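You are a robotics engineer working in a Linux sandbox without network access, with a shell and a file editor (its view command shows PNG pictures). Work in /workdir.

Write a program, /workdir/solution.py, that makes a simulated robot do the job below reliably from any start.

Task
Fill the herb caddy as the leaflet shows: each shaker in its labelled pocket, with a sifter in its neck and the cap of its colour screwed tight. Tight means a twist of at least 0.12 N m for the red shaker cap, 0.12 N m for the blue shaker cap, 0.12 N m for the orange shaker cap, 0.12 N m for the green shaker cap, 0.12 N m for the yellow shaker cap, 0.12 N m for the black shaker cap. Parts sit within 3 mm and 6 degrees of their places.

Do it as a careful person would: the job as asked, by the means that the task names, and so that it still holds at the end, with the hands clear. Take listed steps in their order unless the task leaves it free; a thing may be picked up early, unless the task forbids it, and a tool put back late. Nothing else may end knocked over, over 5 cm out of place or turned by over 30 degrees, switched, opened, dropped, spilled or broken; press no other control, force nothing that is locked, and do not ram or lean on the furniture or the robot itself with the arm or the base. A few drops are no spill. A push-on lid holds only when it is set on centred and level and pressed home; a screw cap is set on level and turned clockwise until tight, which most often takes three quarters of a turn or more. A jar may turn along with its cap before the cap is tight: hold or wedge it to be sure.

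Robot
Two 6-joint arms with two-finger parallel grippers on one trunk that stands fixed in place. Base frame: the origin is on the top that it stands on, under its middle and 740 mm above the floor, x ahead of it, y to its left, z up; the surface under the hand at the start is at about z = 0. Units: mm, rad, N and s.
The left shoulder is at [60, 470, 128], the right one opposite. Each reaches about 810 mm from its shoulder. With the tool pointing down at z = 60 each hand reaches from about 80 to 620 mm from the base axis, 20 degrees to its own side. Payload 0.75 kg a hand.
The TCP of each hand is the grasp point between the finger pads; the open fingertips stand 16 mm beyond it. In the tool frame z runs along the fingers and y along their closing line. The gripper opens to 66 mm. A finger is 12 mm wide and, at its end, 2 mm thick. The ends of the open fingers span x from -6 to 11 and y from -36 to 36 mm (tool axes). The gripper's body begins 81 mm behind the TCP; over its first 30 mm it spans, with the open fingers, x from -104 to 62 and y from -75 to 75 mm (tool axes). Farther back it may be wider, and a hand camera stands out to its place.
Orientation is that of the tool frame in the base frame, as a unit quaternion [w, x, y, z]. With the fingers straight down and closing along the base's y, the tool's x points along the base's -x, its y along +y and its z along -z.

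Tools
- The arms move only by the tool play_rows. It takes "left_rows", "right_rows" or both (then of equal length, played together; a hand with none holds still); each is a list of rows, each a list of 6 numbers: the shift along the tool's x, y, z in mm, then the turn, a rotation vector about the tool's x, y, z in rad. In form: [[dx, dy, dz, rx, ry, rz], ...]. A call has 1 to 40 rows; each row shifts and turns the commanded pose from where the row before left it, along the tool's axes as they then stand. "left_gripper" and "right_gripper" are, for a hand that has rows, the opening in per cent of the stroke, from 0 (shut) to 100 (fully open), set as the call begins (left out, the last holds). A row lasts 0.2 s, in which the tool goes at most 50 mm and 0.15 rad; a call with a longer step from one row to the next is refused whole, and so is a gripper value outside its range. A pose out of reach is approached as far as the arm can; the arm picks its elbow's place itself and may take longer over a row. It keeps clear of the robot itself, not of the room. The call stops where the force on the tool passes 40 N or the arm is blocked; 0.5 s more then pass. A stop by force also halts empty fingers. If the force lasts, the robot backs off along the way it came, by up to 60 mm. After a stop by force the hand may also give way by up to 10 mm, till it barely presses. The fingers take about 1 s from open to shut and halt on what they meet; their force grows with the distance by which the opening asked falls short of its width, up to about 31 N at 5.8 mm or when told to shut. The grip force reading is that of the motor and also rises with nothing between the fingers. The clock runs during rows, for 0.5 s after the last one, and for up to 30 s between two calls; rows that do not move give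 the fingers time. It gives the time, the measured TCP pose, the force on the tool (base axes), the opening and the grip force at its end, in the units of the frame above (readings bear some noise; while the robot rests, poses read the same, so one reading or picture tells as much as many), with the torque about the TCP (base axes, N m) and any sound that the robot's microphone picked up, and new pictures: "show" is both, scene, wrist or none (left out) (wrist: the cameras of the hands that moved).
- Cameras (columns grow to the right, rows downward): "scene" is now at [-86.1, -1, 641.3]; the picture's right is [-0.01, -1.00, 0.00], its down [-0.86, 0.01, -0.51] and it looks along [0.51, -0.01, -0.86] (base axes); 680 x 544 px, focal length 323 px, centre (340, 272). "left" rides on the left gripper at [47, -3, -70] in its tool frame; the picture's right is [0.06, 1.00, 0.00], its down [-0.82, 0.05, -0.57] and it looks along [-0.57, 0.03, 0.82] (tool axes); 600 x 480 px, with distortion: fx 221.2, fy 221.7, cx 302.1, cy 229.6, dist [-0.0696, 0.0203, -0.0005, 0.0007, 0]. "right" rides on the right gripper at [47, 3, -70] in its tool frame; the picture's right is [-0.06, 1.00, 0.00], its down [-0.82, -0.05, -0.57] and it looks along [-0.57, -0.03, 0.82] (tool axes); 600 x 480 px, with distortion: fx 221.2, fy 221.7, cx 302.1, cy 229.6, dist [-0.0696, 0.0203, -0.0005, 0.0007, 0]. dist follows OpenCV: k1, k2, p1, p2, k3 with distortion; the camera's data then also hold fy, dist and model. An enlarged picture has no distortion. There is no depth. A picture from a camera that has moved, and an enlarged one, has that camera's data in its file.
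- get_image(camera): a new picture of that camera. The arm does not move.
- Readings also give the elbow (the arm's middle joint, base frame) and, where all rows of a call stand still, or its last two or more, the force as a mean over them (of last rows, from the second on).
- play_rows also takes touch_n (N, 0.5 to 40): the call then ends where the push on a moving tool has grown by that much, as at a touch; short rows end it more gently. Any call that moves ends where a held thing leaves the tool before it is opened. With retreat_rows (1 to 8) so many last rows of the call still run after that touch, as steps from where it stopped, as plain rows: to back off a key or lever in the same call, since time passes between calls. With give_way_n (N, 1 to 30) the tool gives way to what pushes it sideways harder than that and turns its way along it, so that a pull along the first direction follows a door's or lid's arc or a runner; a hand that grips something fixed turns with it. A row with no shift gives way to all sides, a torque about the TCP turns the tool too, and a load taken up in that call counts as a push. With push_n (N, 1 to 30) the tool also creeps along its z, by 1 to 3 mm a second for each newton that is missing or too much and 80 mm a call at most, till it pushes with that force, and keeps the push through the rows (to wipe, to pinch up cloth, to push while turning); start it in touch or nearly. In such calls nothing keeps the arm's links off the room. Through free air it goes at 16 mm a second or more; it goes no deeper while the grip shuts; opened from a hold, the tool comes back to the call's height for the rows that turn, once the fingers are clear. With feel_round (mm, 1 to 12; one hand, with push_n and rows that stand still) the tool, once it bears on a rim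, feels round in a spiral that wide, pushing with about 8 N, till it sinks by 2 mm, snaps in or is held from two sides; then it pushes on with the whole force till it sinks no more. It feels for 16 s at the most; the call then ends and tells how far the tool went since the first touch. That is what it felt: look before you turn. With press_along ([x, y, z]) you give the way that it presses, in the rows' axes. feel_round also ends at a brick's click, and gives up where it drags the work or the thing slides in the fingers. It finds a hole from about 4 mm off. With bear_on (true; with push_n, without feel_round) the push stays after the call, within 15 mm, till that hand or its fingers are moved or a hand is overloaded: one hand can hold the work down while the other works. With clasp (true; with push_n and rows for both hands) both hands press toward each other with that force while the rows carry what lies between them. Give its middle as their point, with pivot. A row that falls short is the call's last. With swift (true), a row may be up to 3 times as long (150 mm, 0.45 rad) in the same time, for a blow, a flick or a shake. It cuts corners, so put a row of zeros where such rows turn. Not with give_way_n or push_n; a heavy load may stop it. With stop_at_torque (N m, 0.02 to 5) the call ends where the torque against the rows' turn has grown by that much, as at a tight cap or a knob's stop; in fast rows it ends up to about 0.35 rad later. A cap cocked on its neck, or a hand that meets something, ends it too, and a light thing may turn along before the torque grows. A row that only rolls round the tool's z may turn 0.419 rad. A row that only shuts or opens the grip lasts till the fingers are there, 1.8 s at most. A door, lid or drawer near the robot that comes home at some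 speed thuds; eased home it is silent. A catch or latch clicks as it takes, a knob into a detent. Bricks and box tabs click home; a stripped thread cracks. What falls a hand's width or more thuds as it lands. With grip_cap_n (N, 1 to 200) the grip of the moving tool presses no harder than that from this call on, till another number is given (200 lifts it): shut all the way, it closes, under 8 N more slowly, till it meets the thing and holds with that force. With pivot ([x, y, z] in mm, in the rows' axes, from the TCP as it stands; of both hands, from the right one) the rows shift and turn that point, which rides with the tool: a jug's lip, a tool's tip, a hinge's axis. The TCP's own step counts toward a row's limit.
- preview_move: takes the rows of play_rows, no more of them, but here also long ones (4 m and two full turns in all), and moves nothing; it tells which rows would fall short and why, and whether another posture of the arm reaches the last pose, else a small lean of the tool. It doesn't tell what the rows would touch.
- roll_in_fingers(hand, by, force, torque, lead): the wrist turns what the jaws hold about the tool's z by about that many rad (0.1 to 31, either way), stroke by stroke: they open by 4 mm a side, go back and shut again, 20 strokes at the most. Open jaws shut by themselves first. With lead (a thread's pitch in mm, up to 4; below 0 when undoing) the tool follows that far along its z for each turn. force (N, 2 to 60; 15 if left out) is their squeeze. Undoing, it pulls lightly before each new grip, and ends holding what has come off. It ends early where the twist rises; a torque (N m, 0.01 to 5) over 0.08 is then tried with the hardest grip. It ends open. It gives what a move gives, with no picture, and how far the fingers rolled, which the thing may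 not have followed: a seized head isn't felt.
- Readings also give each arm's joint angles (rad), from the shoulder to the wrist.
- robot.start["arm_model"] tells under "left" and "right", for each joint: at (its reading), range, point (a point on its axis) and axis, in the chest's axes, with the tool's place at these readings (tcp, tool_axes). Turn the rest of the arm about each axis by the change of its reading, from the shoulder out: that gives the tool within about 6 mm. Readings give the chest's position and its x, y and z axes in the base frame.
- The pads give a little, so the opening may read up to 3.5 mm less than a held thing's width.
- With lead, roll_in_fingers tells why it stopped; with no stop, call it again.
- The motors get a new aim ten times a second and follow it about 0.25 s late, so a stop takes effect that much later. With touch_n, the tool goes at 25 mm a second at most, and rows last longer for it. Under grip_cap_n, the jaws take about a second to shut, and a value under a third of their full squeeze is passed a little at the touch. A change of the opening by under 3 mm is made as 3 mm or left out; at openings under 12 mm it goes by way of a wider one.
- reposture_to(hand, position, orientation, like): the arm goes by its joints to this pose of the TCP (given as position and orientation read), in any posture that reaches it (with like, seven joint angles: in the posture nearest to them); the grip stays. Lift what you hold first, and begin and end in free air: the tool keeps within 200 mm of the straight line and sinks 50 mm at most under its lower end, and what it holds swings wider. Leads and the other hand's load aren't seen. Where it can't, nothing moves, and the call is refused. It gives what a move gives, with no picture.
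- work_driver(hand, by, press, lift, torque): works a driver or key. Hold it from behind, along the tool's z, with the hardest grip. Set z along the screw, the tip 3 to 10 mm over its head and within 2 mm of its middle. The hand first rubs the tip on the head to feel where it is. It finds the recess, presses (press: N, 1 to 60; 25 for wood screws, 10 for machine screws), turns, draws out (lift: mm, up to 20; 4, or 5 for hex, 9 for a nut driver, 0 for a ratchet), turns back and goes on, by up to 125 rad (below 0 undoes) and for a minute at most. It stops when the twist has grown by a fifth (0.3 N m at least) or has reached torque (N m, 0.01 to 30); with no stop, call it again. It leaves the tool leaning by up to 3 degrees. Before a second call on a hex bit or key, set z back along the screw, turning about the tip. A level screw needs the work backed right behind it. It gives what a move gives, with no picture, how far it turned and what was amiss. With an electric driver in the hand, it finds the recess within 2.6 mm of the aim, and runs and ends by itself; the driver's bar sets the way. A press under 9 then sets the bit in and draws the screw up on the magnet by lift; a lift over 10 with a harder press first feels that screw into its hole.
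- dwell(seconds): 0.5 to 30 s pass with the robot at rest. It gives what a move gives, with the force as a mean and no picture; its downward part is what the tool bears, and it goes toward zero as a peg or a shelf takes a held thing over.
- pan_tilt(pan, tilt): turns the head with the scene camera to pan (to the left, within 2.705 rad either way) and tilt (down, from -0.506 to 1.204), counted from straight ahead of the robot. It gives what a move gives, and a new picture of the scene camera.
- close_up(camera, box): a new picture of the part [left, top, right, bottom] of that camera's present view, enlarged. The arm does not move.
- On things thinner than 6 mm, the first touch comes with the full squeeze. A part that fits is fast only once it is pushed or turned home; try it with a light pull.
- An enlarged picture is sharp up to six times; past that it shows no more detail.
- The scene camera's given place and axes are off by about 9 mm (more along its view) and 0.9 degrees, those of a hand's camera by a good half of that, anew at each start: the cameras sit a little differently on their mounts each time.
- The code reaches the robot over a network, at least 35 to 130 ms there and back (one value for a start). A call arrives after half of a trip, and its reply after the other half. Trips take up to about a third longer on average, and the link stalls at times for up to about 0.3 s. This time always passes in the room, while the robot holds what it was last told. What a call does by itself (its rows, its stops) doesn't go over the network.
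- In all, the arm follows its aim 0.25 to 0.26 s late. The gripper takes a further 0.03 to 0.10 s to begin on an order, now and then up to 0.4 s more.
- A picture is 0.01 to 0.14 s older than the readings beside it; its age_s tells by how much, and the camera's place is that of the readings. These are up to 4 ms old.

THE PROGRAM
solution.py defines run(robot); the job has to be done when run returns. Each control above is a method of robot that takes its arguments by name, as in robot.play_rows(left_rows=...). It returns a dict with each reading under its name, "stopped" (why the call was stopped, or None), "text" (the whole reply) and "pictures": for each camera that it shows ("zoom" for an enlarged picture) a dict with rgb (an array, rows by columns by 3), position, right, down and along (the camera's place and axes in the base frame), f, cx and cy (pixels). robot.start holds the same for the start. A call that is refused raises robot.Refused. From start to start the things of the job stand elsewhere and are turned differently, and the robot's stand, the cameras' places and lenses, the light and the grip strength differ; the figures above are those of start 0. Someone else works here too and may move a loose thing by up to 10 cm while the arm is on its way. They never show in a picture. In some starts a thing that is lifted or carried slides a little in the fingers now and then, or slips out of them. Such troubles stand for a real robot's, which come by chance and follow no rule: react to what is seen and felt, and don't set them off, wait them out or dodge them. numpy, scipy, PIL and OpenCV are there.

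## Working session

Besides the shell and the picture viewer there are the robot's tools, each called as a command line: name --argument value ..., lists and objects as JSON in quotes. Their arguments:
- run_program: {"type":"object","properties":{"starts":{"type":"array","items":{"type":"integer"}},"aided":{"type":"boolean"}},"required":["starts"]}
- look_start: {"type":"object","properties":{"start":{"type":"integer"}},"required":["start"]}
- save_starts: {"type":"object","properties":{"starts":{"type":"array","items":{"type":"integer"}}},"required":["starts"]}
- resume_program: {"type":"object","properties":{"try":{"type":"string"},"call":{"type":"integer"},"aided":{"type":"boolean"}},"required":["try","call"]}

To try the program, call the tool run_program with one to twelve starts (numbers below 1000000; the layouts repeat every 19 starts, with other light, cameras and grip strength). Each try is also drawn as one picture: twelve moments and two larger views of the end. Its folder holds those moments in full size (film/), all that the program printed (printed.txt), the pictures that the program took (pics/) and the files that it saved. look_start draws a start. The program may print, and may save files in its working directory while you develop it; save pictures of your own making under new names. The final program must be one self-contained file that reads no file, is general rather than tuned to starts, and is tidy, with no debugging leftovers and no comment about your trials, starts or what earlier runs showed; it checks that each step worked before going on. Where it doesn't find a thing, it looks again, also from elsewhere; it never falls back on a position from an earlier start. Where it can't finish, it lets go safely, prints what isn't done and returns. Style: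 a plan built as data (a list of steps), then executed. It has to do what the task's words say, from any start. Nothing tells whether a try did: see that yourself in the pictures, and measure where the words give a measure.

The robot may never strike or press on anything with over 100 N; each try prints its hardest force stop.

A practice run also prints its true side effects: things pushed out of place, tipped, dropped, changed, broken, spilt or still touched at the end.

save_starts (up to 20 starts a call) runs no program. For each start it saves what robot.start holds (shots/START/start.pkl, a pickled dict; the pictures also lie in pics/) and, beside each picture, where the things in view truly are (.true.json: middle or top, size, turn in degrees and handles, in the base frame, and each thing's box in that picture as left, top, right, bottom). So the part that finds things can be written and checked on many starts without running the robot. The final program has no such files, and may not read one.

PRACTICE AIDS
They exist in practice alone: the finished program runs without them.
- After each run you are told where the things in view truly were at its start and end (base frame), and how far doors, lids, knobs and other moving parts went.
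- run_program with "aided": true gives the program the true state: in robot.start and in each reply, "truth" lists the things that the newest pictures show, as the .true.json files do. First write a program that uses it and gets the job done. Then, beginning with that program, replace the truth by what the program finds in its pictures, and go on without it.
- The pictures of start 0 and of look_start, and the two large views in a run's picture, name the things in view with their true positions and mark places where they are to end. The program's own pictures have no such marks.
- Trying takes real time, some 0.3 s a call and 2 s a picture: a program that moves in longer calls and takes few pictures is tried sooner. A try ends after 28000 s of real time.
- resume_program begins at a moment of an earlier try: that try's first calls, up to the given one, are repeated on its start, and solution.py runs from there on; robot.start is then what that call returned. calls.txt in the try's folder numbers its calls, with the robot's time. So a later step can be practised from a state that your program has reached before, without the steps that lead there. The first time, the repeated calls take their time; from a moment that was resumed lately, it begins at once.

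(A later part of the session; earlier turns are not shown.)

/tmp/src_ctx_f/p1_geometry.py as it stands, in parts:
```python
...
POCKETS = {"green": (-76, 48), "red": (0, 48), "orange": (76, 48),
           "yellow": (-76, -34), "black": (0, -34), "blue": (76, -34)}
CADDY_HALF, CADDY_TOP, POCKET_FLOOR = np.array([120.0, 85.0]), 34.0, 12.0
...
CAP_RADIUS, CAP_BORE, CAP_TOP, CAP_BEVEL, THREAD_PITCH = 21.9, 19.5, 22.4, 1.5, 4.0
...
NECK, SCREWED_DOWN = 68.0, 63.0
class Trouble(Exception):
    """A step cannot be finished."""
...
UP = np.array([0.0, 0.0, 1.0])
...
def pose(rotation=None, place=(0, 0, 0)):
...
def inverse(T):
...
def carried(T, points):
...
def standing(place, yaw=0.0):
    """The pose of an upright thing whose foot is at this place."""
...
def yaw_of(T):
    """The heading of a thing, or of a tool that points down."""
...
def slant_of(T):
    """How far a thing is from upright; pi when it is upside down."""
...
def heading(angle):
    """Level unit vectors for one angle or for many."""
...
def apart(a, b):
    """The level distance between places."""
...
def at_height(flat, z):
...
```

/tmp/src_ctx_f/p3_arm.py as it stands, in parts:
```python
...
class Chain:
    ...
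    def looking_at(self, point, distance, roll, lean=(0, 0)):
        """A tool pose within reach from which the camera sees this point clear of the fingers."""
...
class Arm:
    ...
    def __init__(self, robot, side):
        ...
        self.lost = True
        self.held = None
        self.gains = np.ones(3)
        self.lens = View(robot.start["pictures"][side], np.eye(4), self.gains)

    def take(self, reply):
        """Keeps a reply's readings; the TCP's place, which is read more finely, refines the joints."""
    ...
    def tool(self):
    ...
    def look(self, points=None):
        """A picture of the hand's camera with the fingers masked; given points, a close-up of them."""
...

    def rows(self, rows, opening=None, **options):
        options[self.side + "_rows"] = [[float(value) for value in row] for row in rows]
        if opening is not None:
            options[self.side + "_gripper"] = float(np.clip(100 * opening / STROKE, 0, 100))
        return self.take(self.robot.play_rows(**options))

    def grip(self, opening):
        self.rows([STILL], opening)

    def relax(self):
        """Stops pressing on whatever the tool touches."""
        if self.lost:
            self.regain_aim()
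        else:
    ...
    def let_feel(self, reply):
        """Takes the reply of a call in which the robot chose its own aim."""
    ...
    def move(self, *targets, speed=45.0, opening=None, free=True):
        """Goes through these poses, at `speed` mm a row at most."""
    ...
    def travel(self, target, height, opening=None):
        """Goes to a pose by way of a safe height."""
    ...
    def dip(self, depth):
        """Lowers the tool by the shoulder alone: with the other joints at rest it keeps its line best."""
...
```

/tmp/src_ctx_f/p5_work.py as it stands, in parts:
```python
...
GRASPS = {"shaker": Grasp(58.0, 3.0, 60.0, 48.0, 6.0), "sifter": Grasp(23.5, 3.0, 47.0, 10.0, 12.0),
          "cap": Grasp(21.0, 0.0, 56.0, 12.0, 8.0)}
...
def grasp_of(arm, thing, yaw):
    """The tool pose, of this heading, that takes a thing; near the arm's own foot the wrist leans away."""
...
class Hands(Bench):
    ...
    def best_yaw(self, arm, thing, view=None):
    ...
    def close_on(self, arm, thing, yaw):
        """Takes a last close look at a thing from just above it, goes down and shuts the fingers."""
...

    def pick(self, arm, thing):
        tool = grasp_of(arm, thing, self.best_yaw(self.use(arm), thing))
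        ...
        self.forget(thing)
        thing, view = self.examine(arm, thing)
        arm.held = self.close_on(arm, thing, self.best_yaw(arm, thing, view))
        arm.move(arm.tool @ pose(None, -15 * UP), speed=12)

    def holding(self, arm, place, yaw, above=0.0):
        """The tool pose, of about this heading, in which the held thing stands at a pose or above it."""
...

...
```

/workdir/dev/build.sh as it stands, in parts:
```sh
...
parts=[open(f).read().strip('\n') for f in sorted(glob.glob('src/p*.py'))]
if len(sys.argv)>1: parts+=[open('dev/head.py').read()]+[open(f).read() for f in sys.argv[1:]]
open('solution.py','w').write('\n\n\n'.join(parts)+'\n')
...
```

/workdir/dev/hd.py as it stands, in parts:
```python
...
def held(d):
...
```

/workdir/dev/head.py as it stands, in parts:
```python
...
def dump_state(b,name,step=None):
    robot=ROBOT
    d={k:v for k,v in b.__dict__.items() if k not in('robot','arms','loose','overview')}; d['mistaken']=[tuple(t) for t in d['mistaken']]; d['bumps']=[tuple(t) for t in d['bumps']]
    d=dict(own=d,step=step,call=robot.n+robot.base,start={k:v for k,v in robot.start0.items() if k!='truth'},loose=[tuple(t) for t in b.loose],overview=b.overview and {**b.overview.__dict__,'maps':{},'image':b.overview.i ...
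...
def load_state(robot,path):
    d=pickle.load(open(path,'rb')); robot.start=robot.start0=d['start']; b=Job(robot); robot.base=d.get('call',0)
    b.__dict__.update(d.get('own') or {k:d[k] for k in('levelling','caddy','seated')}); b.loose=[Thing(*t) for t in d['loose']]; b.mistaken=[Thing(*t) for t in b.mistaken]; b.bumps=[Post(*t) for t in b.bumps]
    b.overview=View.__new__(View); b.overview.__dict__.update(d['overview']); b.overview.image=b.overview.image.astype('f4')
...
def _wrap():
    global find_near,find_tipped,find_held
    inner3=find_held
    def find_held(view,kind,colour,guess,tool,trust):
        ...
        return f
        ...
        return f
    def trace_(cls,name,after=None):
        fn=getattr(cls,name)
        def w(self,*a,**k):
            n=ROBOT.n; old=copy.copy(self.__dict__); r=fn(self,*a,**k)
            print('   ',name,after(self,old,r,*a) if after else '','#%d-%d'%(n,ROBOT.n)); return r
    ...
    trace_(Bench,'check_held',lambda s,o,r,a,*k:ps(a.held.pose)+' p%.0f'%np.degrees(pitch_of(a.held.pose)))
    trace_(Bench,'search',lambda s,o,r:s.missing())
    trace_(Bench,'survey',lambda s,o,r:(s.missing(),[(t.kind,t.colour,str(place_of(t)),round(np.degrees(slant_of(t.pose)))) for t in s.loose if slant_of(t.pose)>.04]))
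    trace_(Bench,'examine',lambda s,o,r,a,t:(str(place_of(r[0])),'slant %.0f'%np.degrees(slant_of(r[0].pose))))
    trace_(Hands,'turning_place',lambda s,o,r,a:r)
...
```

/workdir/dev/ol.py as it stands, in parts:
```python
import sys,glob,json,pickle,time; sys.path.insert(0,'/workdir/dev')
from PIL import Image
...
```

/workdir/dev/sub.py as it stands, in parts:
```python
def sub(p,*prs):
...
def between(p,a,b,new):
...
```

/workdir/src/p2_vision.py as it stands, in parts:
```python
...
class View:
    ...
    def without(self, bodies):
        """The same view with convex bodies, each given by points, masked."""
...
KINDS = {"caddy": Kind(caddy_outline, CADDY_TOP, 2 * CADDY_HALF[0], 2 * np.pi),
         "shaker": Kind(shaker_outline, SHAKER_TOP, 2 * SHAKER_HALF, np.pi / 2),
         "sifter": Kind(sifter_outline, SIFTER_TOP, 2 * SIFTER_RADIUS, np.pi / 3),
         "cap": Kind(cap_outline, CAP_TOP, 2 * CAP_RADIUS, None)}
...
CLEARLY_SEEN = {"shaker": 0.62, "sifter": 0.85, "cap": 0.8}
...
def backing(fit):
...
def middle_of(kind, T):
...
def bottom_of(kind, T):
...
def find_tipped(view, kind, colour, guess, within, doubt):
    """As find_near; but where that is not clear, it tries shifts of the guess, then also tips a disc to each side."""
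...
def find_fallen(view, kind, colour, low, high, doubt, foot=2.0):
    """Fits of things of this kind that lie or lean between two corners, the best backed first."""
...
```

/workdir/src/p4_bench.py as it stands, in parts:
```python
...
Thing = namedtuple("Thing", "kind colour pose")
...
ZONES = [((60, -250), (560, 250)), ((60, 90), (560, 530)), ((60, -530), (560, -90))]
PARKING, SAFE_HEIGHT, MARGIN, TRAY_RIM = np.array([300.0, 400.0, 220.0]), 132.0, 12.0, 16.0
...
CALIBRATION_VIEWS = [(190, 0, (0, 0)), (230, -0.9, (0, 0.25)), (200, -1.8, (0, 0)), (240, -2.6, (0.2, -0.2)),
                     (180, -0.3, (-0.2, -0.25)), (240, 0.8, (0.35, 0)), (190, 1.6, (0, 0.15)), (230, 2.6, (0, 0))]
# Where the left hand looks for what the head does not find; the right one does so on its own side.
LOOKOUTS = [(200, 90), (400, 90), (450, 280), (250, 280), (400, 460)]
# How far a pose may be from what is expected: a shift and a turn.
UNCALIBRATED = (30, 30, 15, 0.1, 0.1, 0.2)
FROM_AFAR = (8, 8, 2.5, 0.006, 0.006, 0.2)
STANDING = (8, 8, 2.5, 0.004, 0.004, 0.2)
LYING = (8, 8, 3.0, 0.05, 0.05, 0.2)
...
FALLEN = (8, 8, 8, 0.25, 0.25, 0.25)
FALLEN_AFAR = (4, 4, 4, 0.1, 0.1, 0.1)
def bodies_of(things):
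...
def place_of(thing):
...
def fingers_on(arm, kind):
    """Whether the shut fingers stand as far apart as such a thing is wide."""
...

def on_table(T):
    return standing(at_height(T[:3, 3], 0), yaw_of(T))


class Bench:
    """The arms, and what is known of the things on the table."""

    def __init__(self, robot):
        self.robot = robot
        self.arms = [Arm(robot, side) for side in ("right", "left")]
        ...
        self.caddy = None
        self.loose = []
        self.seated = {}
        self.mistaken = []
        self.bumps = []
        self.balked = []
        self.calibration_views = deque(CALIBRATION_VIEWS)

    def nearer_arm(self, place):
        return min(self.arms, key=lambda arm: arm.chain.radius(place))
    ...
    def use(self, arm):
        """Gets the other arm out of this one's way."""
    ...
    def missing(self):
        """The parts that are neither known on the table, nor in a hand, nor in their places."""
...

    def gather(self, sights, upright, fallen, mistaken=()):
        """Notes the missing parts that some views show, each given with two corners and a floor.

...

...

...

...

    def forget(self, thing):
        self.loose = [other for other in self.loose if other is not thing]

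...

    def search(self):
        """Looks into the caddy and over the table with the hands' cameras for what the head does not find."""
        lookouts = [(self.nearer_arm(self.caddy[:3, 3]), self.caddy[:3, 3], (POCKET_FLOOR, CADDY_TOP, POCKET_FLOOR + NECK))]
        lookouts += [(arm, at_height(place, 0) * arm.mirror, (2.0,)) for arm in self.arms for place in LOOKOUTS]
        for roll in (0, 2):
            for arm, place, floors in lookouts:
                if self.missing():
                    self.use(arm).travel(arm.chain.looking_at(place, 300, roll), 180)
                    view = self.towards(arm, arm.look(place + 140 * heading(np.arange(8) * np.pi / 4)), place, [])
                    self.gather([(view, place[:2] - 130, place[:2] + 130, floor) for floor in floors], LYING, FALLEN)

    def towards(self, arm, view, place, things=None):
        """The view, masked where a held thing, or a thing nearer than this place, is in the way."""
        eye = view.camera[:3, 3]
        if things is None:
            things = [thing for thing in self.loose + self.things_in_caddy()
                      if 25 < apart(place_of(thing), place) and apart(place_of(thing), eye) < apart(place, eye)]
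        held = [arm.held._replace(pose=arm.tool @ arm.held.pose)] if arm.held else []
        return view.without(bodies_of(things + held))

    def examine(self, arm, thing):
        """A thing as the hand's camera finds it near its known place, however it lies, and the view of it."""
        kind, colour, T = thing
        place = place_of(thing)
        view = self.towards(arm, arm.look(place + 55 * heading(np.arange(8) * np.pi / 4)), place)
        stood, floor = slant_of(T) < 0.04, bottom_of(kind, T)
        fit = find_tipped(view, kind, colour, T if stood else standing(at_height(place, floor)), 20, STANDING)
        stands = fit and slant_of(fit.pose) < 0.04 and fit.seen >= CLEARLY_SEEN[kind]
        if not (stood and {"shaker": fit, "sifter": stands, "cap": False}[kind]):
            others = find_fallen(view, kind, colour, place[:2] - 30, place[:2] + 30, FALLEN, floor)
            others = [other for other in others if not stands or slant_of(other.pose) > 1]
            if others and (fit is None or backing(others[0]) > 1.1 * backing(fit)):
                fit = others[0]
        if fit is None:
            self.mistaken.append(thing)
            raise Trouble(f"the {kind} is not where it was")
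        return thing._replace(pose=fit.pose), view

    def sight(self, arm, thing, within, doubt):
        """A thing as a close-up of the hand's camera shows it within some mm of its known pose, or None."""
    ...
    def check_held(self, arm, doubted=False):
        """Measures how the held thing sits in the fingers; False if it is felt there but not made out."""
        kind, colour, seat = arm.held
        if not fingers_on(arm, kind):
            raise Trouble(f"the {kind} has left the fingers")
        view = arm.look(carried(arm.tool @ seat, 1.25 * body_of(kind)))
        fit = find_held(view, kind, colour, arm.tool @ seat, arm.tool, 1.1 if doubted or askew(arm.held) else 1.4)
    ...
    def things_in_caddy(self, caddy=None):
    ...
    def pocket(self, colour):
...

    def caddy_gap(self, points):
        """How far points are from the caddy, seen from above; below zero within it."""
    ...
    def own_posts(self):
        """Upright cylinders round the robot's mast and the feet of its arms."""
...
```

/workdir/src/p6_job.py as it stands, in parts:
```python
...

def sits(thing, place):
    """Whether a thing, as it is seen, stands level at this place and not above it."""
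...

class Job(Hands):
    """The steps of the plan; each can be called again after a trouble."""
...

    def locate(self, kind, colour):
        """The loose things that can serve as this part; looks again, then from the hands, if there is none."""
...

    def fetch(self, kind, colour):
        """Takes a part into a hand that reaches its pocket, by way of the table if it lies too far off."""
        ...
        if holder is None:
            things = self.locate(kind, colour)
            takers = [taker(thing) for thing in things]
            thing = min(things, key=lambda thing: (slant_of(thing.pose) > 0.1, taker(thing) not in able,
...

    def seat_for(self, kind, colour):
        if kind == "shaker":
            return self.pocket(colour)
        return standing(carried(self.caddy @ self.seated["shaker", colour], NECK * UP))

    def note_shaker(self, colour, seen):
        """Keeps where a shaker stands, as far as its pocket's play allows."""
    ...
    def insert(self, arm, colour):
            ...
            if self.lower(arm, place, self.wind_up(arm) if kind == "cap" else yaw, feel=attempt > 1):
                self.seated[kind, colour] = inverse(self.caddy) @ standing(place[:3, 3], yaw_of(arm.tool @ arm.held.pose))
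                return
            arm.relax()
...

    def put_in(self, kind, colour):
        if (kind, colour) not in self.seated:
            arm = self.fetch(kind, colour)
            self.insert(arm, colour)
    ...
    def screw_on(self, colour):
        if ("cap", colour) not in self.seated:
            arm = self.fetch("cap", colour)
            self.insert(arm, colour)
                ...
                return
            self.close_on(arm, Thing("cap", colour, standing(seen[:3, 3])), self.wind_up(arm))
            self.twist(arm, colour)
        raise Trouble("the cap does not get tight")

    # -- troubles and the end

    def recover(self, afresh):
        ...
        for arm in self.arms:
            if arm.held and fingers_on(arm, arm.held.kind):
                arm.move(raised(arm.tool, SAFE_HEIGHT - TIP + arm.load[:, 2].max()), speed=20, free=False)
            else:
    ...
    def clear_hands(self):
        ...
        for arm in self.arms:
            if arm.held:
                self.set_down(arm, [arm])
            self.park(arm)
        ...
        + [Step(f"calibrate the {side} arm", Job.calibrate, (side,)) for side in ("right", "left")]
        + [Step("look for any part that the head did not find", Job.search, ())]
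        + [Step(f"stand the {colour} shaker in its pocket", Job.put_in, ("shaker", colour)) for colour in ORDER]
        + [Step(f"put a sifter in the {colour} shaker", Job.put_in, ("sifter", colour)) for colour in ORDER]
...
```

```bash
cd /workdir && rm -rf /tmp/src_ctx_g && cp -r src /tmp/src_ctx_g && cat > /tmp/ed1.py <<'EOF'
import sys; sys.path.insert(0,'/workdir/dev')
from sub import *
sub('src/p3_arm.py',
'''        self.held = None
        self.gains = np.ones(3)
''','''        self.held = None
        self.drops = []
        self.gains = np.ones(3)
''',
'''    def rows(self, rows, opening=None, **options):
''','''    def rows(self, rows, opening=None, **options):
        """Plays rows, and notes the place if the held thing is lost on the way."""
''',
'''        return self.take(self.robot.play_rows(**options))

    def grip''','''        self.take(self.robot.play_rows(**options))
        if self.held and self.opening < KINDS[self.held.kind].width - 12:
            self.held = None
            self.drops.append(self.tool[:3, 3])
            self.let_feel(self.reply)
            raise Trouble("the part has slipped from the fingers")
        return self.reply

    def grip''')

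sub('src/p4_bench.py',
'''def on_table(T):
    return standing(at_height(T[:3, 3], 0), yaw_of(T))
''','''def on_table(T):
    return standing(at_height(T[:3, 3], 0), yaw_of(T))


def sits(thing, place):
    """Whether a thing, as it is seen, stands level at this place and not above it."""
    return (apart(thing.pose[:3, 3], place[:3, 3]) < (6 if thing.kind == "cap" else 4.5)
            and thing.pose[2, 3] < place[2, 3] + 3.5 and slant_of(thing.pose) < 0.14)
''',
'''        self.mistaken = []
''','''        self.hints = []
        self.mistaken = []
''',
'''        self.calibration_views = deque(CALIBRATION_VIEWS)
''','''        self.calibration_views = deque(CALIBRATION_VIEWS)
        self.search_rolls = deque(SEARCH_ROLLS)
''',
'''LOOKOUTS = [(200, 90), (400, 90), (450, 280), (250, 280), (400, 460)]
''','''LOOKOUTS = [(200, 90), (400, 90), (450, 280), (250, 280), (400, 460)]
SEARCH_ROLLS = (0.0, 2.0, -2.0)
''',
'''        self.loose = []
        self.gather([(view, *zone, 2.0) for view, zone in zip(views, ZONES)], FROM_AFAR, FALLEN_AFAR, self.mistaken)
''','''        self.loose, self.hints = [], self.loose
        self.gather([(view, *zone, 2.0) for view, zone in zip(views, ZONES)], FROM_AFAR, FALLEN_AFAR)
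''',
'''        kind, colour, seat = arm.held
        if not fingers_on(arm, kind):
            raise Trouble(f"the {kind} has left the fingers")
''','''        kind, colour, seat = arm.held
''',
'''    def caddy_gap(self, points):''','''    def seat_for(self, kind, colour):
        if kind == "shaker":
            return self.pocket(colour)
        return standing(carried(self.caddy @ self.seated["shaker", colour], NECK * UP))

    def caddy_gap(self, points):''')
between('src/p4_bench.py','    def gather(self','    def forget(self','''    def gather(self, sights, upright, fallen):
        """Notes the missing parts that plainly stand in some views, each given with two corners and a floor.

        What else is like a missing part, in the rest of the views, is kept as a hint.
        """
        def fits(finder, part, doubt, known):
            found = []
            for view, low, high, floor in sights:
                hidden = [body for body in bodies_of(known) if floor < 50 or body[:, 2].max() > floor + 15]
                found += finder(view.without(hidden), *part, low, high, doubt, floor)
            return sorted(found, key=backing, reverse=True)

        standing_fits = {part: fits(find, part, upright, self.things_in_caddy()) for part in self.missing()}
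        for part, found in standing_fits.items():
            for fit in found:
                if fit.seen > 0.7 and self.is_new(Thing(*part, fit.pose)):
                    self.note(Thing(*part, fit.pose))
        for part in self.missing():
            found, hints = standing_fits[part] + fits(find_fallen, part, fallen, self.things_in_caddy() + self.loose), []
            for fit in sorted(found, key=lambda fit: -backing(fit) * (1.2 if slant_of(fit.pose) < 0.04 else 1)):
                if len(hints) < 3 and self.is_new(Thing(*part, fit.pose), self.mistaken + hints):
                    hints.append(Thing(*part, fit.pose))
            self.hints += hints

    def is_new(self, thing, tried=()):
        """Whether a thing is a missing part, at a place where one can lie and none is known or has been tried."""
        taken = self.loose + [other for other in self.things_in_caddy() if other.kind == thing.kind]
        taken += [other for other in tried if other[:2] == thing[:2]]
        return (thing[:2] in self.missing() and self.can_lie(thing)
                and all(np.linalg.norm(place_of(thing) - place_of(other)) > 22 for other in taken))

    def can_lie(self, thing):
        """Whether a thing at this pose would rest on the table or the caddy, clear of the robot."""
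        place, bottom = place_of(thing), bottom_of(thing.kind, thing.pose)
        lowest = POCKET_FLOOR if self.caddy_gap(place) < 0 else 0
        highest = POCKET_FLOOR + SCREWED_DOWN + CAP_TOP if self.caddy_gap(place) < 10 else TRAY_RIM
        return (lowest - 6 < bottom < highest + 6
                and all(apart(place, post.place) > post.radius for post in self.own_posts()))

    def note(self, thing):
        """Keeps a found part: as seated if it has fallen into its place, or else as loose."""
        kind = thing.kind
        below = {"sifter": "shaker", "cap": "sifter"}.get(kind)
        for colour in POCKETS if kind == "sifter" else [thing.colour]:
            if (below is None or (below, colour) in self.seated) and sits(thing, self.seat_for(kind, colour)):
                self.seat(kind, colour, yaw_of(thing.pose))
                return
        self.loose.append(thing)

    def seat(self, kind, colour, yaw):
        self.seated[kind, colour] = inverse(self.caddy) @ standing(self.seat_for(kind, colour)[:3, 3], yaw)

''')
between('src/p4_bench.py','    def search(self):','    def towards(self','''    def search(self):
        """Seeks the missing parts with the hands' cameras: where one was lost, in the caddy, all over the table."""
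        roll = self.search_rolls[0]
        lookouts = [(arm, at_height(place, 0)) for arm in self.arms for place in arm.drops[-1:]]
        lookouts += [(self.nearer_arm(self.caddy[:3, 3]), self.caddy[:3, 3])]
        lookouts += [(arm, at_height(place, 0) * arm.mirror) for arm in self.arms for place in LOOKOUTS]
        self.follow_hints(roll)
        for arm, place in lookouts:
            if self.missing():
                self.use(arm).travel(arm.chain.looking_at(place, 300, roll), 180)
                view = arm.look(place + 140 * heading(np.arange(8) * np.pi / 4))
                floors = [2.0] + [POCKET_FLOOR, CADDY_TOP, POCKET_FLOOR + NECK] * int(self.caddy_gap(place) < 40)
                self.gather([(view, place[:2] - 130, place[:2] + 130, floor) for floor in floors], LYING, FALLEN)
                self.follow_hints(roll)
        if self.missing():
            self.search_rolls.rotate(-1)
            self.mistaken = []

    def follow_hints(self, roll):
        """Takes a close look at each place where a missing part may be."""
        while self.hints:
            hint = self.hints.pop(0)
            if self.is_new(hint, self.mistaken):
                arm = self.use(self.nearer_arm(place_of(hint)))
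                arm.travel(arm.chain.looking_at(place_of(hint), 210, roll), SAFE_HEIGHT)
                thing = self.examine(arm, hint)[0]
                if thing and self.is_new(thing):
                    self.note(thing)
                else:
                    self.mistaken.append(hint)

''')
between('src/p4_bench.py','    def examine(self','    def sight(self','''    def examine(self, arm, thing):
        """A thing as the hand's camera finds it near its known place, however it lies, or None; and the view."""
        kind, colour, T = thing
        place = place_of(thing)
        view = self.towards(arm, arm.look(place + 55 * heading(np.arange(8) * np.pi / 4)), place)
        stood, floor = slant_of(T) < 0.04, bottom_of(kind, T) if self.caddy_gap(place) < 0 else 2.0
        fit = find_tipped(view, kind, colour, T if stood else standing(at_height(place, floor)), 20, STANDING)
        stands = fit and slant_of(fit.pose) < 0.04 and fit.seen >= CLEARLY_SEEN[kind]
        if not (stood and {"shaker": fit, "sifter": stands, "cap": False}[kind]):
            others = [other for other in find_fallen(view, kind, colour, place[:2] - 30, place[:2] + 30, FALLEN, floor)
                      if (kind != "sifter" or other.seen >= 0.75) and (not stands or slant_of(other.pose) > 1)
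                      and self.can_lie(thing._replace(pose=other.pose))]
            if others and (fit is None or backing(others[0]) > 1.1 * backing(fit)):
                fit = others[0]
        return fit and thing._replace(pose=fit.pose), view

''')
sub('src/p5_work.py',
'''        thing, view = self.examine(arm, thing)
''','''        thing, view = self.examine(arm, thing)
        if thing is None:
            raise Trouble("the part is not where it was")
''')
between('src/p6_job.py','def sits(thing','class Job','')
between('src/p6_job.py','    def locate(self','    def fetch(self','')
between('src/p6_job.py','    def seat_for(self','    def note_shaker(self','')
sub('src/p6_job.py',
'''            things = self.locate(kind, colour)
''','''            things = [thing for thing in self.loose if thing.kind == kind and thing.colour in (colour, None)]
            if not things:
                raise Trouble(f"no {kind} is to be found")
''',
'''                self.seated[kind, colour] = inverse(self.caddy) @ standing(place[:3, 3], yaw_of(arm.tool @ arm.held.pose))
''','''                self.seat(kind, colour, yaw_of(arm.tool @ arm.held.pose))
''',
'''    def put_in(self, kind, colour):
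        if (kind, colour) not in self.seated:
''','''    def is_seated(self, kind, colour):
        """Whether a part is in its place; first, with empty hands, all that is missing is sought."""
        if not any(arm.held for arm in self.arms):
            self.search()
        return (kind, colour) in self.seated

    def put_in(self, kind, colour):
        if not self.is_seated(kind, colour):
''',
'''        if ("cap", colour) not in self.seated:
''','''        if not self.is_seated("cap", colour):
''',
'''self.wind_up(arm))
            self.twist(arm, colour)
''','''self.wind_up(arm))
            if self.seated["cap", colour][2, 3] > POCKET_FLOOR + NECK - 1:
                arm.dip(ENTRIES["cap"].press)
            self.twist(arm, colour)
''',
'''            if arm.held and fingers_on(arm, arm.held.kind):
''','''            if arm.held:
''',
'''        + [Step("look for any part that the head did not find", Job.search, ())]
''','''        + [Step("look for any part that the head did not find", Job.search, ())]
''')
EOF
python3 /tmp/ed1.py && dev/build.sh && cat dev/ol.py dev/s1.py dev/s2.py
```

```text
2082 solution.py
import sys,glob,json,pickle,time; sys.path.insert(0,'/workdir/dev')
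from PIL import Image
from mont import mont
import os
for f in sorted(glob.glob('/workdir/src/p*.py')): exec(compile(open(f).read(),f,'exec'))
np.set_printoptions(precision=2, suppress=True, linewidth=170)
def load(f):
    d=json.load(open(f[:-4]+'.json')); d['rgb']=np.array(Image.open(f).convert('RGB')); return d
def overlay(view,items,zoom=1,crop=None,reach=1.0):
    im=np.clip(view.image*(0.6+0.4*view.clear[...,None]),0,255).astype('u1')
    o=np.zeros(2)
    if crop is not None:
        pts=np.vstack([view.pixels(carried(T,body_of(k))) for k,c,T in items]); m=(pts.min(0)+pts.max(0))/2; h=max(np.ptp(pts[:,0])/2,np.ptp(pts[:,1])/1.6)*crop
        o=m-[h,h*.8]; zoom=340/h
        im=cv2.warpAffine(im,np.array([[zoom,0,-o[0]*zoom],[0,zoom,-o[1]*zoom]]),(680,544),flags=cv2.INTER_CUBIC)
    for k,c,T in items:
        for e in KINDS[k].outline(carried(inverse(T),view.camera[:3,3]),c):
            if not len(e.points): continue
            tg,n,found,vis,sc=trace(view,T,e,reach); here=view.pixels(carried(T,e.points))
            for a,b,f,v in zip(here,tg,found,vis):
                good=f and np.linalg.norm(a-b)<max(.9,.45*sc[0])
                cv2.circle(im,tuple(np.round((a-o)*zoom).astype(int).tolist()),2 if crop else 1,(0,255,255) if good else (255,0,255) if v else (90,90,255),-1)
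    return im
def views(f):
    L=pickle.load(open(f,'rb'))
    for d in L:
        v=View.__new__(View); v.__dict__.update(d['view']); v.image=v.image.astype('f4'); v.clear=v.clear.astype('f4'); d['view']=v
    return L
# offline regression of the first survey
from f1 import *
def job(d):
    sc=[f for f in sorted(glob.glob(d+'/pics/*_scene.png'))[1:2]]
    if not sc: return ''
    n=int(sc[0].split('/')[-1][:3]); zs=[d+'/pics/%03d_zoom.png'%(n+k) for k in(1,2,3)]
    if not all(map(os.path.exists,zs)): return ''
    r=FR(); r.start=pickle.load(open('runs/034_start100/state_04.pkl','rb'))['start']
    r.get_image=lambda camera:{'pictures':{'scene':load(sc[0])}}; it=iter(zs); r.close_up=lambda camera,box:{'pictures':{'zoom':load(next(it))}}
    b=Job(r); b.park=lambda a:None; S=[]
    import ol
    inner=find
    def f(view,kind,colour,*a,**k):
        x=inner(view,kind,colour,*a,**k); S.extend((kind,colour,q) for q in x); return x
    ol.find=f; t0=time.time()
    try: b.survey()
    finally: ol.find=inner
    seen={k:min([q.seen for t in b.loose for kk,c,q in S if q.pose is t.pose and kk==k] or [0]) for k in('shaker','sifter','cap')}
    return '%s caddy %.2f  min %s  missing %s fallen %s %.0fs'%(d[5:],S[0][2].seen,' '.join('%.2f'%x for x in seen.values()),b.missing(),[(t.kind,t.colour) for t in b.loose if slant_of(t.pose)>.2],time.time()-t0)
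if __name__=='__main__':
    from multiprocessing import Pool
    ds=[d for p in sys.argv[1:] for d in sorted(glob.glob('runs/%s_*'%p))]
    for r in Pool(2).map(job,ds): print(r)
from f1 import *
ims=[];lab=[]
for d in sys.argv[1:]:
    d='runs/%s_start%s'%tuple(d.split(':'))
    sc=[f for f in sorted(glob.glob(d+'/pics/*_scene.png'))[1:2]]
    n=int(sc[0].split('/')[-1][:3]); zs=[d+'/pics/%03d_zoom.png'%(n+k) for k in(1,2,3)]
    r=FR(); r.start=pickle.load(open('runs/034_start100/state_04.pkl','rb'))['start']
    r.get_image=lambda camera:{'pictures':{'scene':load(sc[0])}}; it=iter(zs); r.close_up=lambda camera,box:{'pictures':{'zoom':load(next(it))}}
    b=Job(r); b.park=lambda a:None; S=[]
    import ol
    inner=ol.find; inner2=ol.find_fallen
    def f(view,kind,colour,*a,**k):
        x=inner(view,kind,colour,*a,**k); S.extend((view,kind,colour,q) for q in x); return x
    def f2(view,kind,colour,*a,**k):
        x=inner2(view,kind,colour,*a,**k); S.extend((view,kind,colour,q) for q in x[:3]); return x
    ol.find=f; ol.find_fallen=f2
    b.survey(); ol.find=inner; ol.find_fallen=inner2
    for v,k,c,q in S:
        if (k,c)==('cap','black'):
            ch=any(t.pose is q.pose for t in b.loose)
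            print(d,q.pose[:3,3],'slant %.0f seen %.2f n%d'%(np.degrees(slant_of(q.pose)),q.seen,q.count),'bottom %.1f'%bottom_of(k,q.pose),ch)
            if ch or slant_of(q.pose)<.1: ims.append(overlay(v,[(k,c,q.pose)],crop=1.8)); lab.append('%s %.2f'%(d[5:],q.seen))
mont(ims,cols=3,w=500,labels=lab)
```

```bash
cd /workdir && cat > /tmp/ed2.py <<'EOF'
import sys; sys.path.insert(0,'/workdir/dev')
from sub import *
between('src/p4_bench.py','    def search(self):','    def towards(self','')
between('src/p5_work.py','    def pick(self','    def holding(self','''    def approach(self, arm, thing):
        """Takes the open hand to where it would come down on a thing from."""
        tool = grasp_of(arm, thing, self.best_yaw(self.use(arm), thing))
        back = max(SAFE_HEIGHT - tool[2, 3], 60) / -tool[2, 2]
        arm.travel(tool @ pose(None, -back * UP), SAFE_HEIGHT, GRASPS[thing.kind].opening)

    def pick(self, arm, thing):
        self.approach(arm, thing)
        self.forget(thing)
        thing, view = self.examine(arm, thing)
        if thing is None:
            raise Trouble("the part is not where it was")
        arm.held = self.close_on(arm, thing, self.best_yaw(arm, thing, view))
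        arm.move(arm.tool @ pose(None, -15 * UP), speed=12)

    def search(self):
        """Seeks the missing parts with the hands' cameras: where one was lost, in the caddy, all over the table."""
        lookouts = [(arm, at_height(place, 0)) for arm in self.arms for place in arm.drops[-1:]]
        lookouts += [(self.nearer_arm(self.caddy[:3, 3]), self.caddy[:3, 3])]
        lookouts += [(arm, at_height(place, 0) * arm.mirror) for arm in self.arms for place in LOOKOUTS]
        self.follow_hints()
        for arm, place in lookouts:
            if self.missing():
                self.use(arm).travel(arm.chain.looking_at(place, 300, self.search_rolls[0]), 180)
                view = arm.look(place + 140 * heading(np.arange(8) * np.pi / 4))
                floors = [2.0] + [POCKET_FLOOR, CADDY_TOP, POCKET_FLOOR + NECK] * int(self.caddy_gap(place) < 40)
                self.gather([(view, place[:2] - 130, place[:2] + 130, floor) for floor in floors], LYING, FALLEN)
                self.follow_hints()
        if self.missing():
            self.search_rolls.rotate(-1)
            self.mistaken = []

    def follow_hints(self):
        """Takes a close look at each place where a missing part may be."""
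        while self.hints:
            hint = self.hints.pop(0)
            if self.is_new(hint, self.mistaken):
                self.mistaken.append(hint)
                arm = self.nearer_arm(place_of(hint))
                self.approach(arm, hint)
                thing = self.examine(arm, hint)[0]
                if thing and self.is_new(thing):
                    self.mistaken.pop()
                    self.note(thing)

''')
sub('dev/head.py',
"trace_(Bench,'search',lambda s,o,r:s.missing())","trace_(Hands,'search',lambda s,o,r:s.missing(),lambda s:s.missing())\n    trace_(Bench,'gather',lambda s,o,r,*a:(s.missing(),[(t.kind,t.colour,str(place_of(t)),round(np.degrees(slant_of(t.pose)))) for t in s.hints if s.is_new(t,s.mistaken)]))",
"def trace_(cls,name,after=None):","def trace_(cls,name,after=None,when=None):",
"            n=ROBOT.n; old=","            if when and not when(self): return fn(self,*a,**k)\n            n=ROBOT.n; old=",
"lambda s,o,r,a,t:(str(place_of(r[0])),'slant %.0f'%np.degrees(slant_of(r[0].pose))))","lambda s,o,r,a,t:r[0] and (str(place_of(r[0])),'slant %.0f'%np.degrees(slant_of(r[0].pose))))",
"d['mistaken']=[tuple(t) for t in d['mistaken']];","d['mistaken']=[tuple(t) for t in d['mistaken']]; d['hints']=[tuple(t) for t in d['hints']];",
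"b.mistaken=[Thing(*t) for t in b.mistaken];","b.mistaken=[Thing(*t) for t in b.mistaken]; b.hints=[Thing(*t) for t in b.hints];",
"    global find_near,find_tipped,find_held\n","""    global find_near,find_tipped,find_held,find_fallen
    inner4=find_fallen
    def find_fallen(view,kind,colour,low,high,doubt,foot=2.0):
        F=inner4(view,kind,colour,low,high,doubt,foot)
        if high[0]-low[0]<70 and (kind!='cap' or F and slant_of(F[0].pose)>1 and F[0].seen>.7): print('        fallen',[(str(middle_of(kind,f.pose)),'%.0f s%.2f n%d'%(np.degrees(slant_of(f.pose)),f.seen,f.count)) for f in F[:2]])
        return F
""")
EOF
python3 /tmp/ed2.py && dev/build.sh dev/full.py; grep -n 'cap blue' runs/045_start138/out.txt | head -20; ls runs/045_start138/fit_07*
```

```text
2206 solution.py
312:      see cap blue w20 [-0.9 -1.3  3.7 -0.1 -0.1  6.1] s1.00 n92 #724
314:      see cap blue w8 [ 0.2 -0.2 -0.7 -0.  -0.3  0.3] s0.95 n95 #726
316:      see cap blue w8 [-0.2 -0.2  0.6 -0.3  0.3  0.5] s0.92 n68 #732
320:      see cap blue w20 [-0.6  2.5  2.2 -0.1  0.1 -8.2] s1.00 n92 #742
322:      see cap blue w8 [ 0.   0.5 -0.2  0.   0.1  1.8] s0.92 n91 #745
324:DROP cap blue [232.1 -65.3  97.3] gap 9 #750
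327:      see cap blue w20 [ 0.6  1.2 -0.6 -0.  -0.1 -3.7] s1.00 n94 #767
329:      see cap blue w8 [-0.4  0.4  0.3  0.  -0.1 -5.1] s0.97 n97 #769
333:      see cap blue w8 [-0.4 -0.1 -0.7 -0.6  0.6  0.7] s0.87 n67 #777
341:      see cap blue w8 [-0.3 -0.   0.3 -0.2  0.4  2.2] s0.89 n68 #789
349:      see cap blue w8 [-0.1  0.1  0.1 -0.1 -0.1  1.7] s0.86 n65 #802
358:      see cap blue w8 [ 0.1 -0.2  0.1 -0.7  0.2 -0. ] s0.86 n66 #816
367:      see cap blue w8 [ 0.  -0.1  0.3 -0.5 -0.1 -1.4] s0.78 n59 #830
377:      see cap blue w8 [-0.3 -0.4  1.3  0.   1.3  1.5] s0.99 n72 #854
381:      see cap blue w20 [-0.4 -0.7  3.   0.1 -0.  -3.5] s0.97 n89 #864
383:      see cap blue w8 [ 0.1  0.5 -2.6  1.2 -2.1 -5.7] s0.78 n91 #866
386:      see cap blue w8 [-1.3  0.8 -2.3 -2.8 -3.8 -3.5] s0.85 n77 #872
389:      see cap blue w8 [ 3.9 -0.   1.2  1.   0.2 -2.4] s0.81 n87 #883
392:      see cap blue w8 [ 1.7 -0.1  0.3 -0.  -0.3  2.5] s0.89 n47 #893
396:      see cap blue w20 [ 1.  -0.5  2.8  0.3  0.   1.9] s1.00 n90 #902
runs/045_start138/fit_0776_shaker.pkl
runs/045_start138/fit_0788_shaker.pkl
```

```bash
cd /workdir && cat dev/pv.py; cat dev/hd.py | head -40; sed -n 322,400p runs/045_start138/out.txt | cut -c1-170 | grep -v dip; python3 dev/pv.py 045:138 742 767 769 777 854 864
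```

```text
# pictures of a dev run by call number
from h1 import *
d=glob.glob('runs/%s_start%s'%tuple(sys.argv[1].split(':')))[0]; P=pictures(d)
ns=[int(x) for x in sys.argv[2:]]
mont([load(P[n])['rgb'] for n in ns],cols=3,w=560,labels=[str(n) for n in ns])
# dataset of held-part close-ups
from h1 import *
def held(d):
    P=pictures(d); L=jlog(d); lines=open(d+'/out.txt').read().split('\n'); out=[]; b=None; what=None; prev=None
    M=[q for q in open(d+'/moves.txt') if q.split()[0].isdigit()]
    for i,l in enumerate(lines):
        if l.startswith('STEP'):
            k=int(l.split()[1]); f=d+'/state_%02d.pkl'%k
            if k==4: b=offline(f)
        m=re.match(r'      see (\w+) (\w+) w',l)
        if m: what=m[1],None if m[1]=='sifter' else m[2]; last=l
        if l.startswith('    pick') : prev=None
        m=re.match(r'    check_held \[([^\]]*)\] y(\S+) t(\S+) p(\S+) #(\d+)-(\d+)',l)
        if not m or b is None: continue
        n=int(m[6]); x=L[max(k for k in L if k<n)]; a=[a for a in b.arms if a.side==x['side']][0]; a.joints=x['joints'].copy()
        pic=load(P[n])
        for f in [f for k,f in P.items() if k<n and f.endswith(a.side+'.png')][-3:]:
            g=balance_of(load(f)['rgb']); a.gains=a.gains if g is None else g
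        a.opening=[float(re.search(r'op ([\d.]+)',q)[1]) for q in M if int(q.split()[0])<n and ' '+a.side in q][-1]
        a.robot.close_up=lambda **k:{'pictures':{'zoom':pic}}
        v=a.look(np.zeros((2,3))); p=np.radians(float(m[4]))
        seat=pose(turn([0,-p,0])@DOWN@turn(-np.radians(float(m[2]))*UP),np.array(m[1].split(),float))
        out.append(dict(name='%s:%s:%d'%(d[5:8],d.split('start')[1],n),kind=what[0],colour=what[1],seat=seat,prev=prev,tool=a.tool,log=last.strip()+lines[i-1].strip()*('tipped' in lines[i-1]),view={**v.__dict__,'maps':{},'image':v.image.clip(0,255).round().astype('u1'),'clear':v.clear.astype('u1')}))
        prev=seat
    return out
if __name__=='__main__':
    D=[x for d in sorted(glob.glob('runs/%s_*'%sys.argv[1])) for x in held(d)]
    for k in('shaker','sifter','cap'):
        S=[x for x in D if x['kind']==k]; pickle.dump(S,open('/tmp/held_%s_%s.pkl'%(sys.argv[1],k),'wb')); print(k,len(S))
      see cap blue w8 [ 0.   0.5 -0.2  0.   0.1  1.8] s0.92 n91 #745
    pick ('right', 'cap', 'blue', '[186.5 -74.8   0. ] y-104.0 t0.0', 41.6) #737-748
DROP cap blue [232.1 -65.3  97.3] gap 9 #750
screw the blue cap tight: the right arm was stopped: dev: the held thing left the tool
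    survey ([], []) #758-764
      see cap blue w20 [ 0.6  1.2 -0.6 -0.  -0.1 -3.7] s1.00 n94 #767
    examine ('[179.2 -17.   13. ]', 'slant 0') #766-767
      see cap blue w8 [-0.4  0.4  0.3  0.  -0.1 -5.1] s0.97 n97 #769
    pick ('right', 'cap', 'blue', '[178.6 -18.2   2.4] y-0.4 t0.4', 41.6) #764-772
    check_caddy [-0.8  0.9  0.3  0. ] #774-775
      see shaker blue w2 [ 0.6  0.5  0.4 -0.  -0.  -0. ] s0.55 n45 #776
      see cap blue w8 [-0.4 -0.1 -0.7 -0.6  0.6  0.7] s0.87 n67 #777
    check_held [ 0.2 -0.4 22.9] y34.5 t0.9 p0 #776-777
    lower (False, '[ 0.6  1.6 13.4 -0.  -0.4]', 'r473') #778-782
    check_caddy [-0.2 -0.3 -0.   0. ] #786-787
      see shaker blue w2 [ 0.1  0.1  0.1 -0.  -0.   0.2] s0.49 n39 #788
      see cap blue w8 [-0.3 -0.   0.3 -0.2  0.4  2.2] s0.89 n68 #789
    check_held [ 0.2 -0.7 22.6] y32.3 t1.3 p1 #788-789
    lower (False, '[ 0.6  0.8 14.   0.2 -0.5]', 'r473') #790-795
    check_caddy [ 0.2  0.2 -0.1 -0.1] #799-800
      see shaker blue w2 [ 0.3 -0.  -0.1 -0.  -0.   0.6] s0.49 n39 #801
      see cap blue w8 [-0.1  0.1  0.1 -0.1 -0.1  1.7] s0.86 n65 #802
    check_held [ 0.3 -0.8 22.5] y30.6 t1.3 p1 #801-802
    FEEL 808 ['the right tool went since the first touch: [0.1, 2.7, -0.1]']
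    lower (False, '[ 0.9  4.  14.3  0.  -0.7]', 'r473') #803-809
    check_caddy [-0.   0.1 -0.   0.1] #813-814
      see shaker blue w2 NONE #815
      see cap blue w8 [ 0.1 -0.2  0.1 -0.7  0.2 -0. ] s0.86 n66 #816
    check_held [ 0.1 -0.7 22.4] y30.6 t1.9 p1 #815-816
    FEEL 822 ['the right tool went since the first touch: [0.3, 3.5, 0.0]']
    lower (False, '[-0.2  4.5 14.2  0.1 -0.3]', 'r473') #817-823
    check_caddy [ 0.1  0.  -0.   0. ] #827-828
      see shaker blue w2 NONE #829
      see cap blue w8 [ 0.  -0.1  0.3 -0.5 -0.1 -1.4] s0.78 n59 #830
        tipped [ 0.  -0.1  0.1 -0.9 -0.1  4.9] s0.87 n67
    check_held [-0.  -0.7 22.2] y25.7 t2.6 p2 #829-830
    FEEL 836 ['the right tool went since the first touch: [0.2, -0.4, -0.1]']
    lower (False, '[ 0.6  1.6 14.3 -0.3  0.1]', 'r473') #831-837
screw the blue cap tight: the cap does not go in
    survey ([], []) #845-851
      see cap blue w8 [-0.3 -0.4  1.3  0.   1.3  1.5] s0.99 n72 #854
    check_held [ 0.1 -0.2 20.9] y24.1 t3.1 p3 #853-854
    touch_down ('[155.6 -72.5  11.3]', 'slant 0', 'pitch 3', '[ 0.5  2.4  2.6  0.3 -0.2  0.2]') #854-856
    set_down [155.6 -72.5   0. ] y111.1 t0.0 #851-859
      see cap blue w20 [-0.4 -0.7  3.   0.1 -0.  -3.5] s0.97 n89 #864
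    examine ('[155.1 -73.3  16.9]', 'slant 175') #863-864
      see cap blue w8 [ 0.1  0.5 -2.6  1.2 -2.1 -5.7] s0.78 n91 #866
    pick ('right', 'cap', 'blue', '[155.6 -72.5   0. ] y111.1 t0.0', 42.4) #861-869
    turning_place (array([  75., -180.,    0.]), 3.0908834276910895) #869-869
      see cap blue w8 [-1.3  0.8 -2.3 -2.8 -3.8 -3.5] s0.85 n77 #872
    check_held [ 3.3 -0.8 -2. ] y-41.6 t4.0 p-177 #871-872
    touch_down ('[  75.6 -178.4   11.9]', 'slant 178', 'pitch -177', '[ 0.6  1.5  0.3  0.3 -0.2  0.2]') #873-875
      see cap blue w8 [ 3.9 -0.   1.2  1.   0.2 -2.4] s0.81 n87 #883
    check_held [-3.9 -0.2 -2.4] y-28.0 t49.8 p130 #882-883
    touch_down ('[  74.7 -178.8   21.8]', 'slant 90', 'pitch 130', '[-0.3  1.1  2.  -0.  -0.3  0.5]') #884-886
      see cap blue w8 [ 1.7 -0.1  0.3 -0.  -0.3  2.5] s0.89 n47 #893
    check_held [-4.1 -0.  16. ] y30.7 t39.6 p39 #892-893
    touch_down ('[  75.1 -179.6   12. ]', 'slant 2', 'pitch 39', '[ 0.1  0.4 -0.7  0.5 -0.1 -0.4]') #894-896
    set_down [  75.1 -180.     0. ] y137.9 t0.0 #869-899
      see cap blue w20 [ 1.  -0.5  2.8  0.3  0.   1.9] s1.00 n90 #902
    examine ('[  76.1 -180.5   14. ]', 'slant 0') #901-902
      see cap blue w8 [-0.  -0.3 -0.6  0.2  0.   3.5] s0.96 n96 #904
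    pick ('right', 'cap', 'blue', '[  75.1 -180.     0. ] y137.9 t0.0', 42.4) #899-907
    check_caddy [ 0.1 -0.2  0.2 -0.1] #909-910
```

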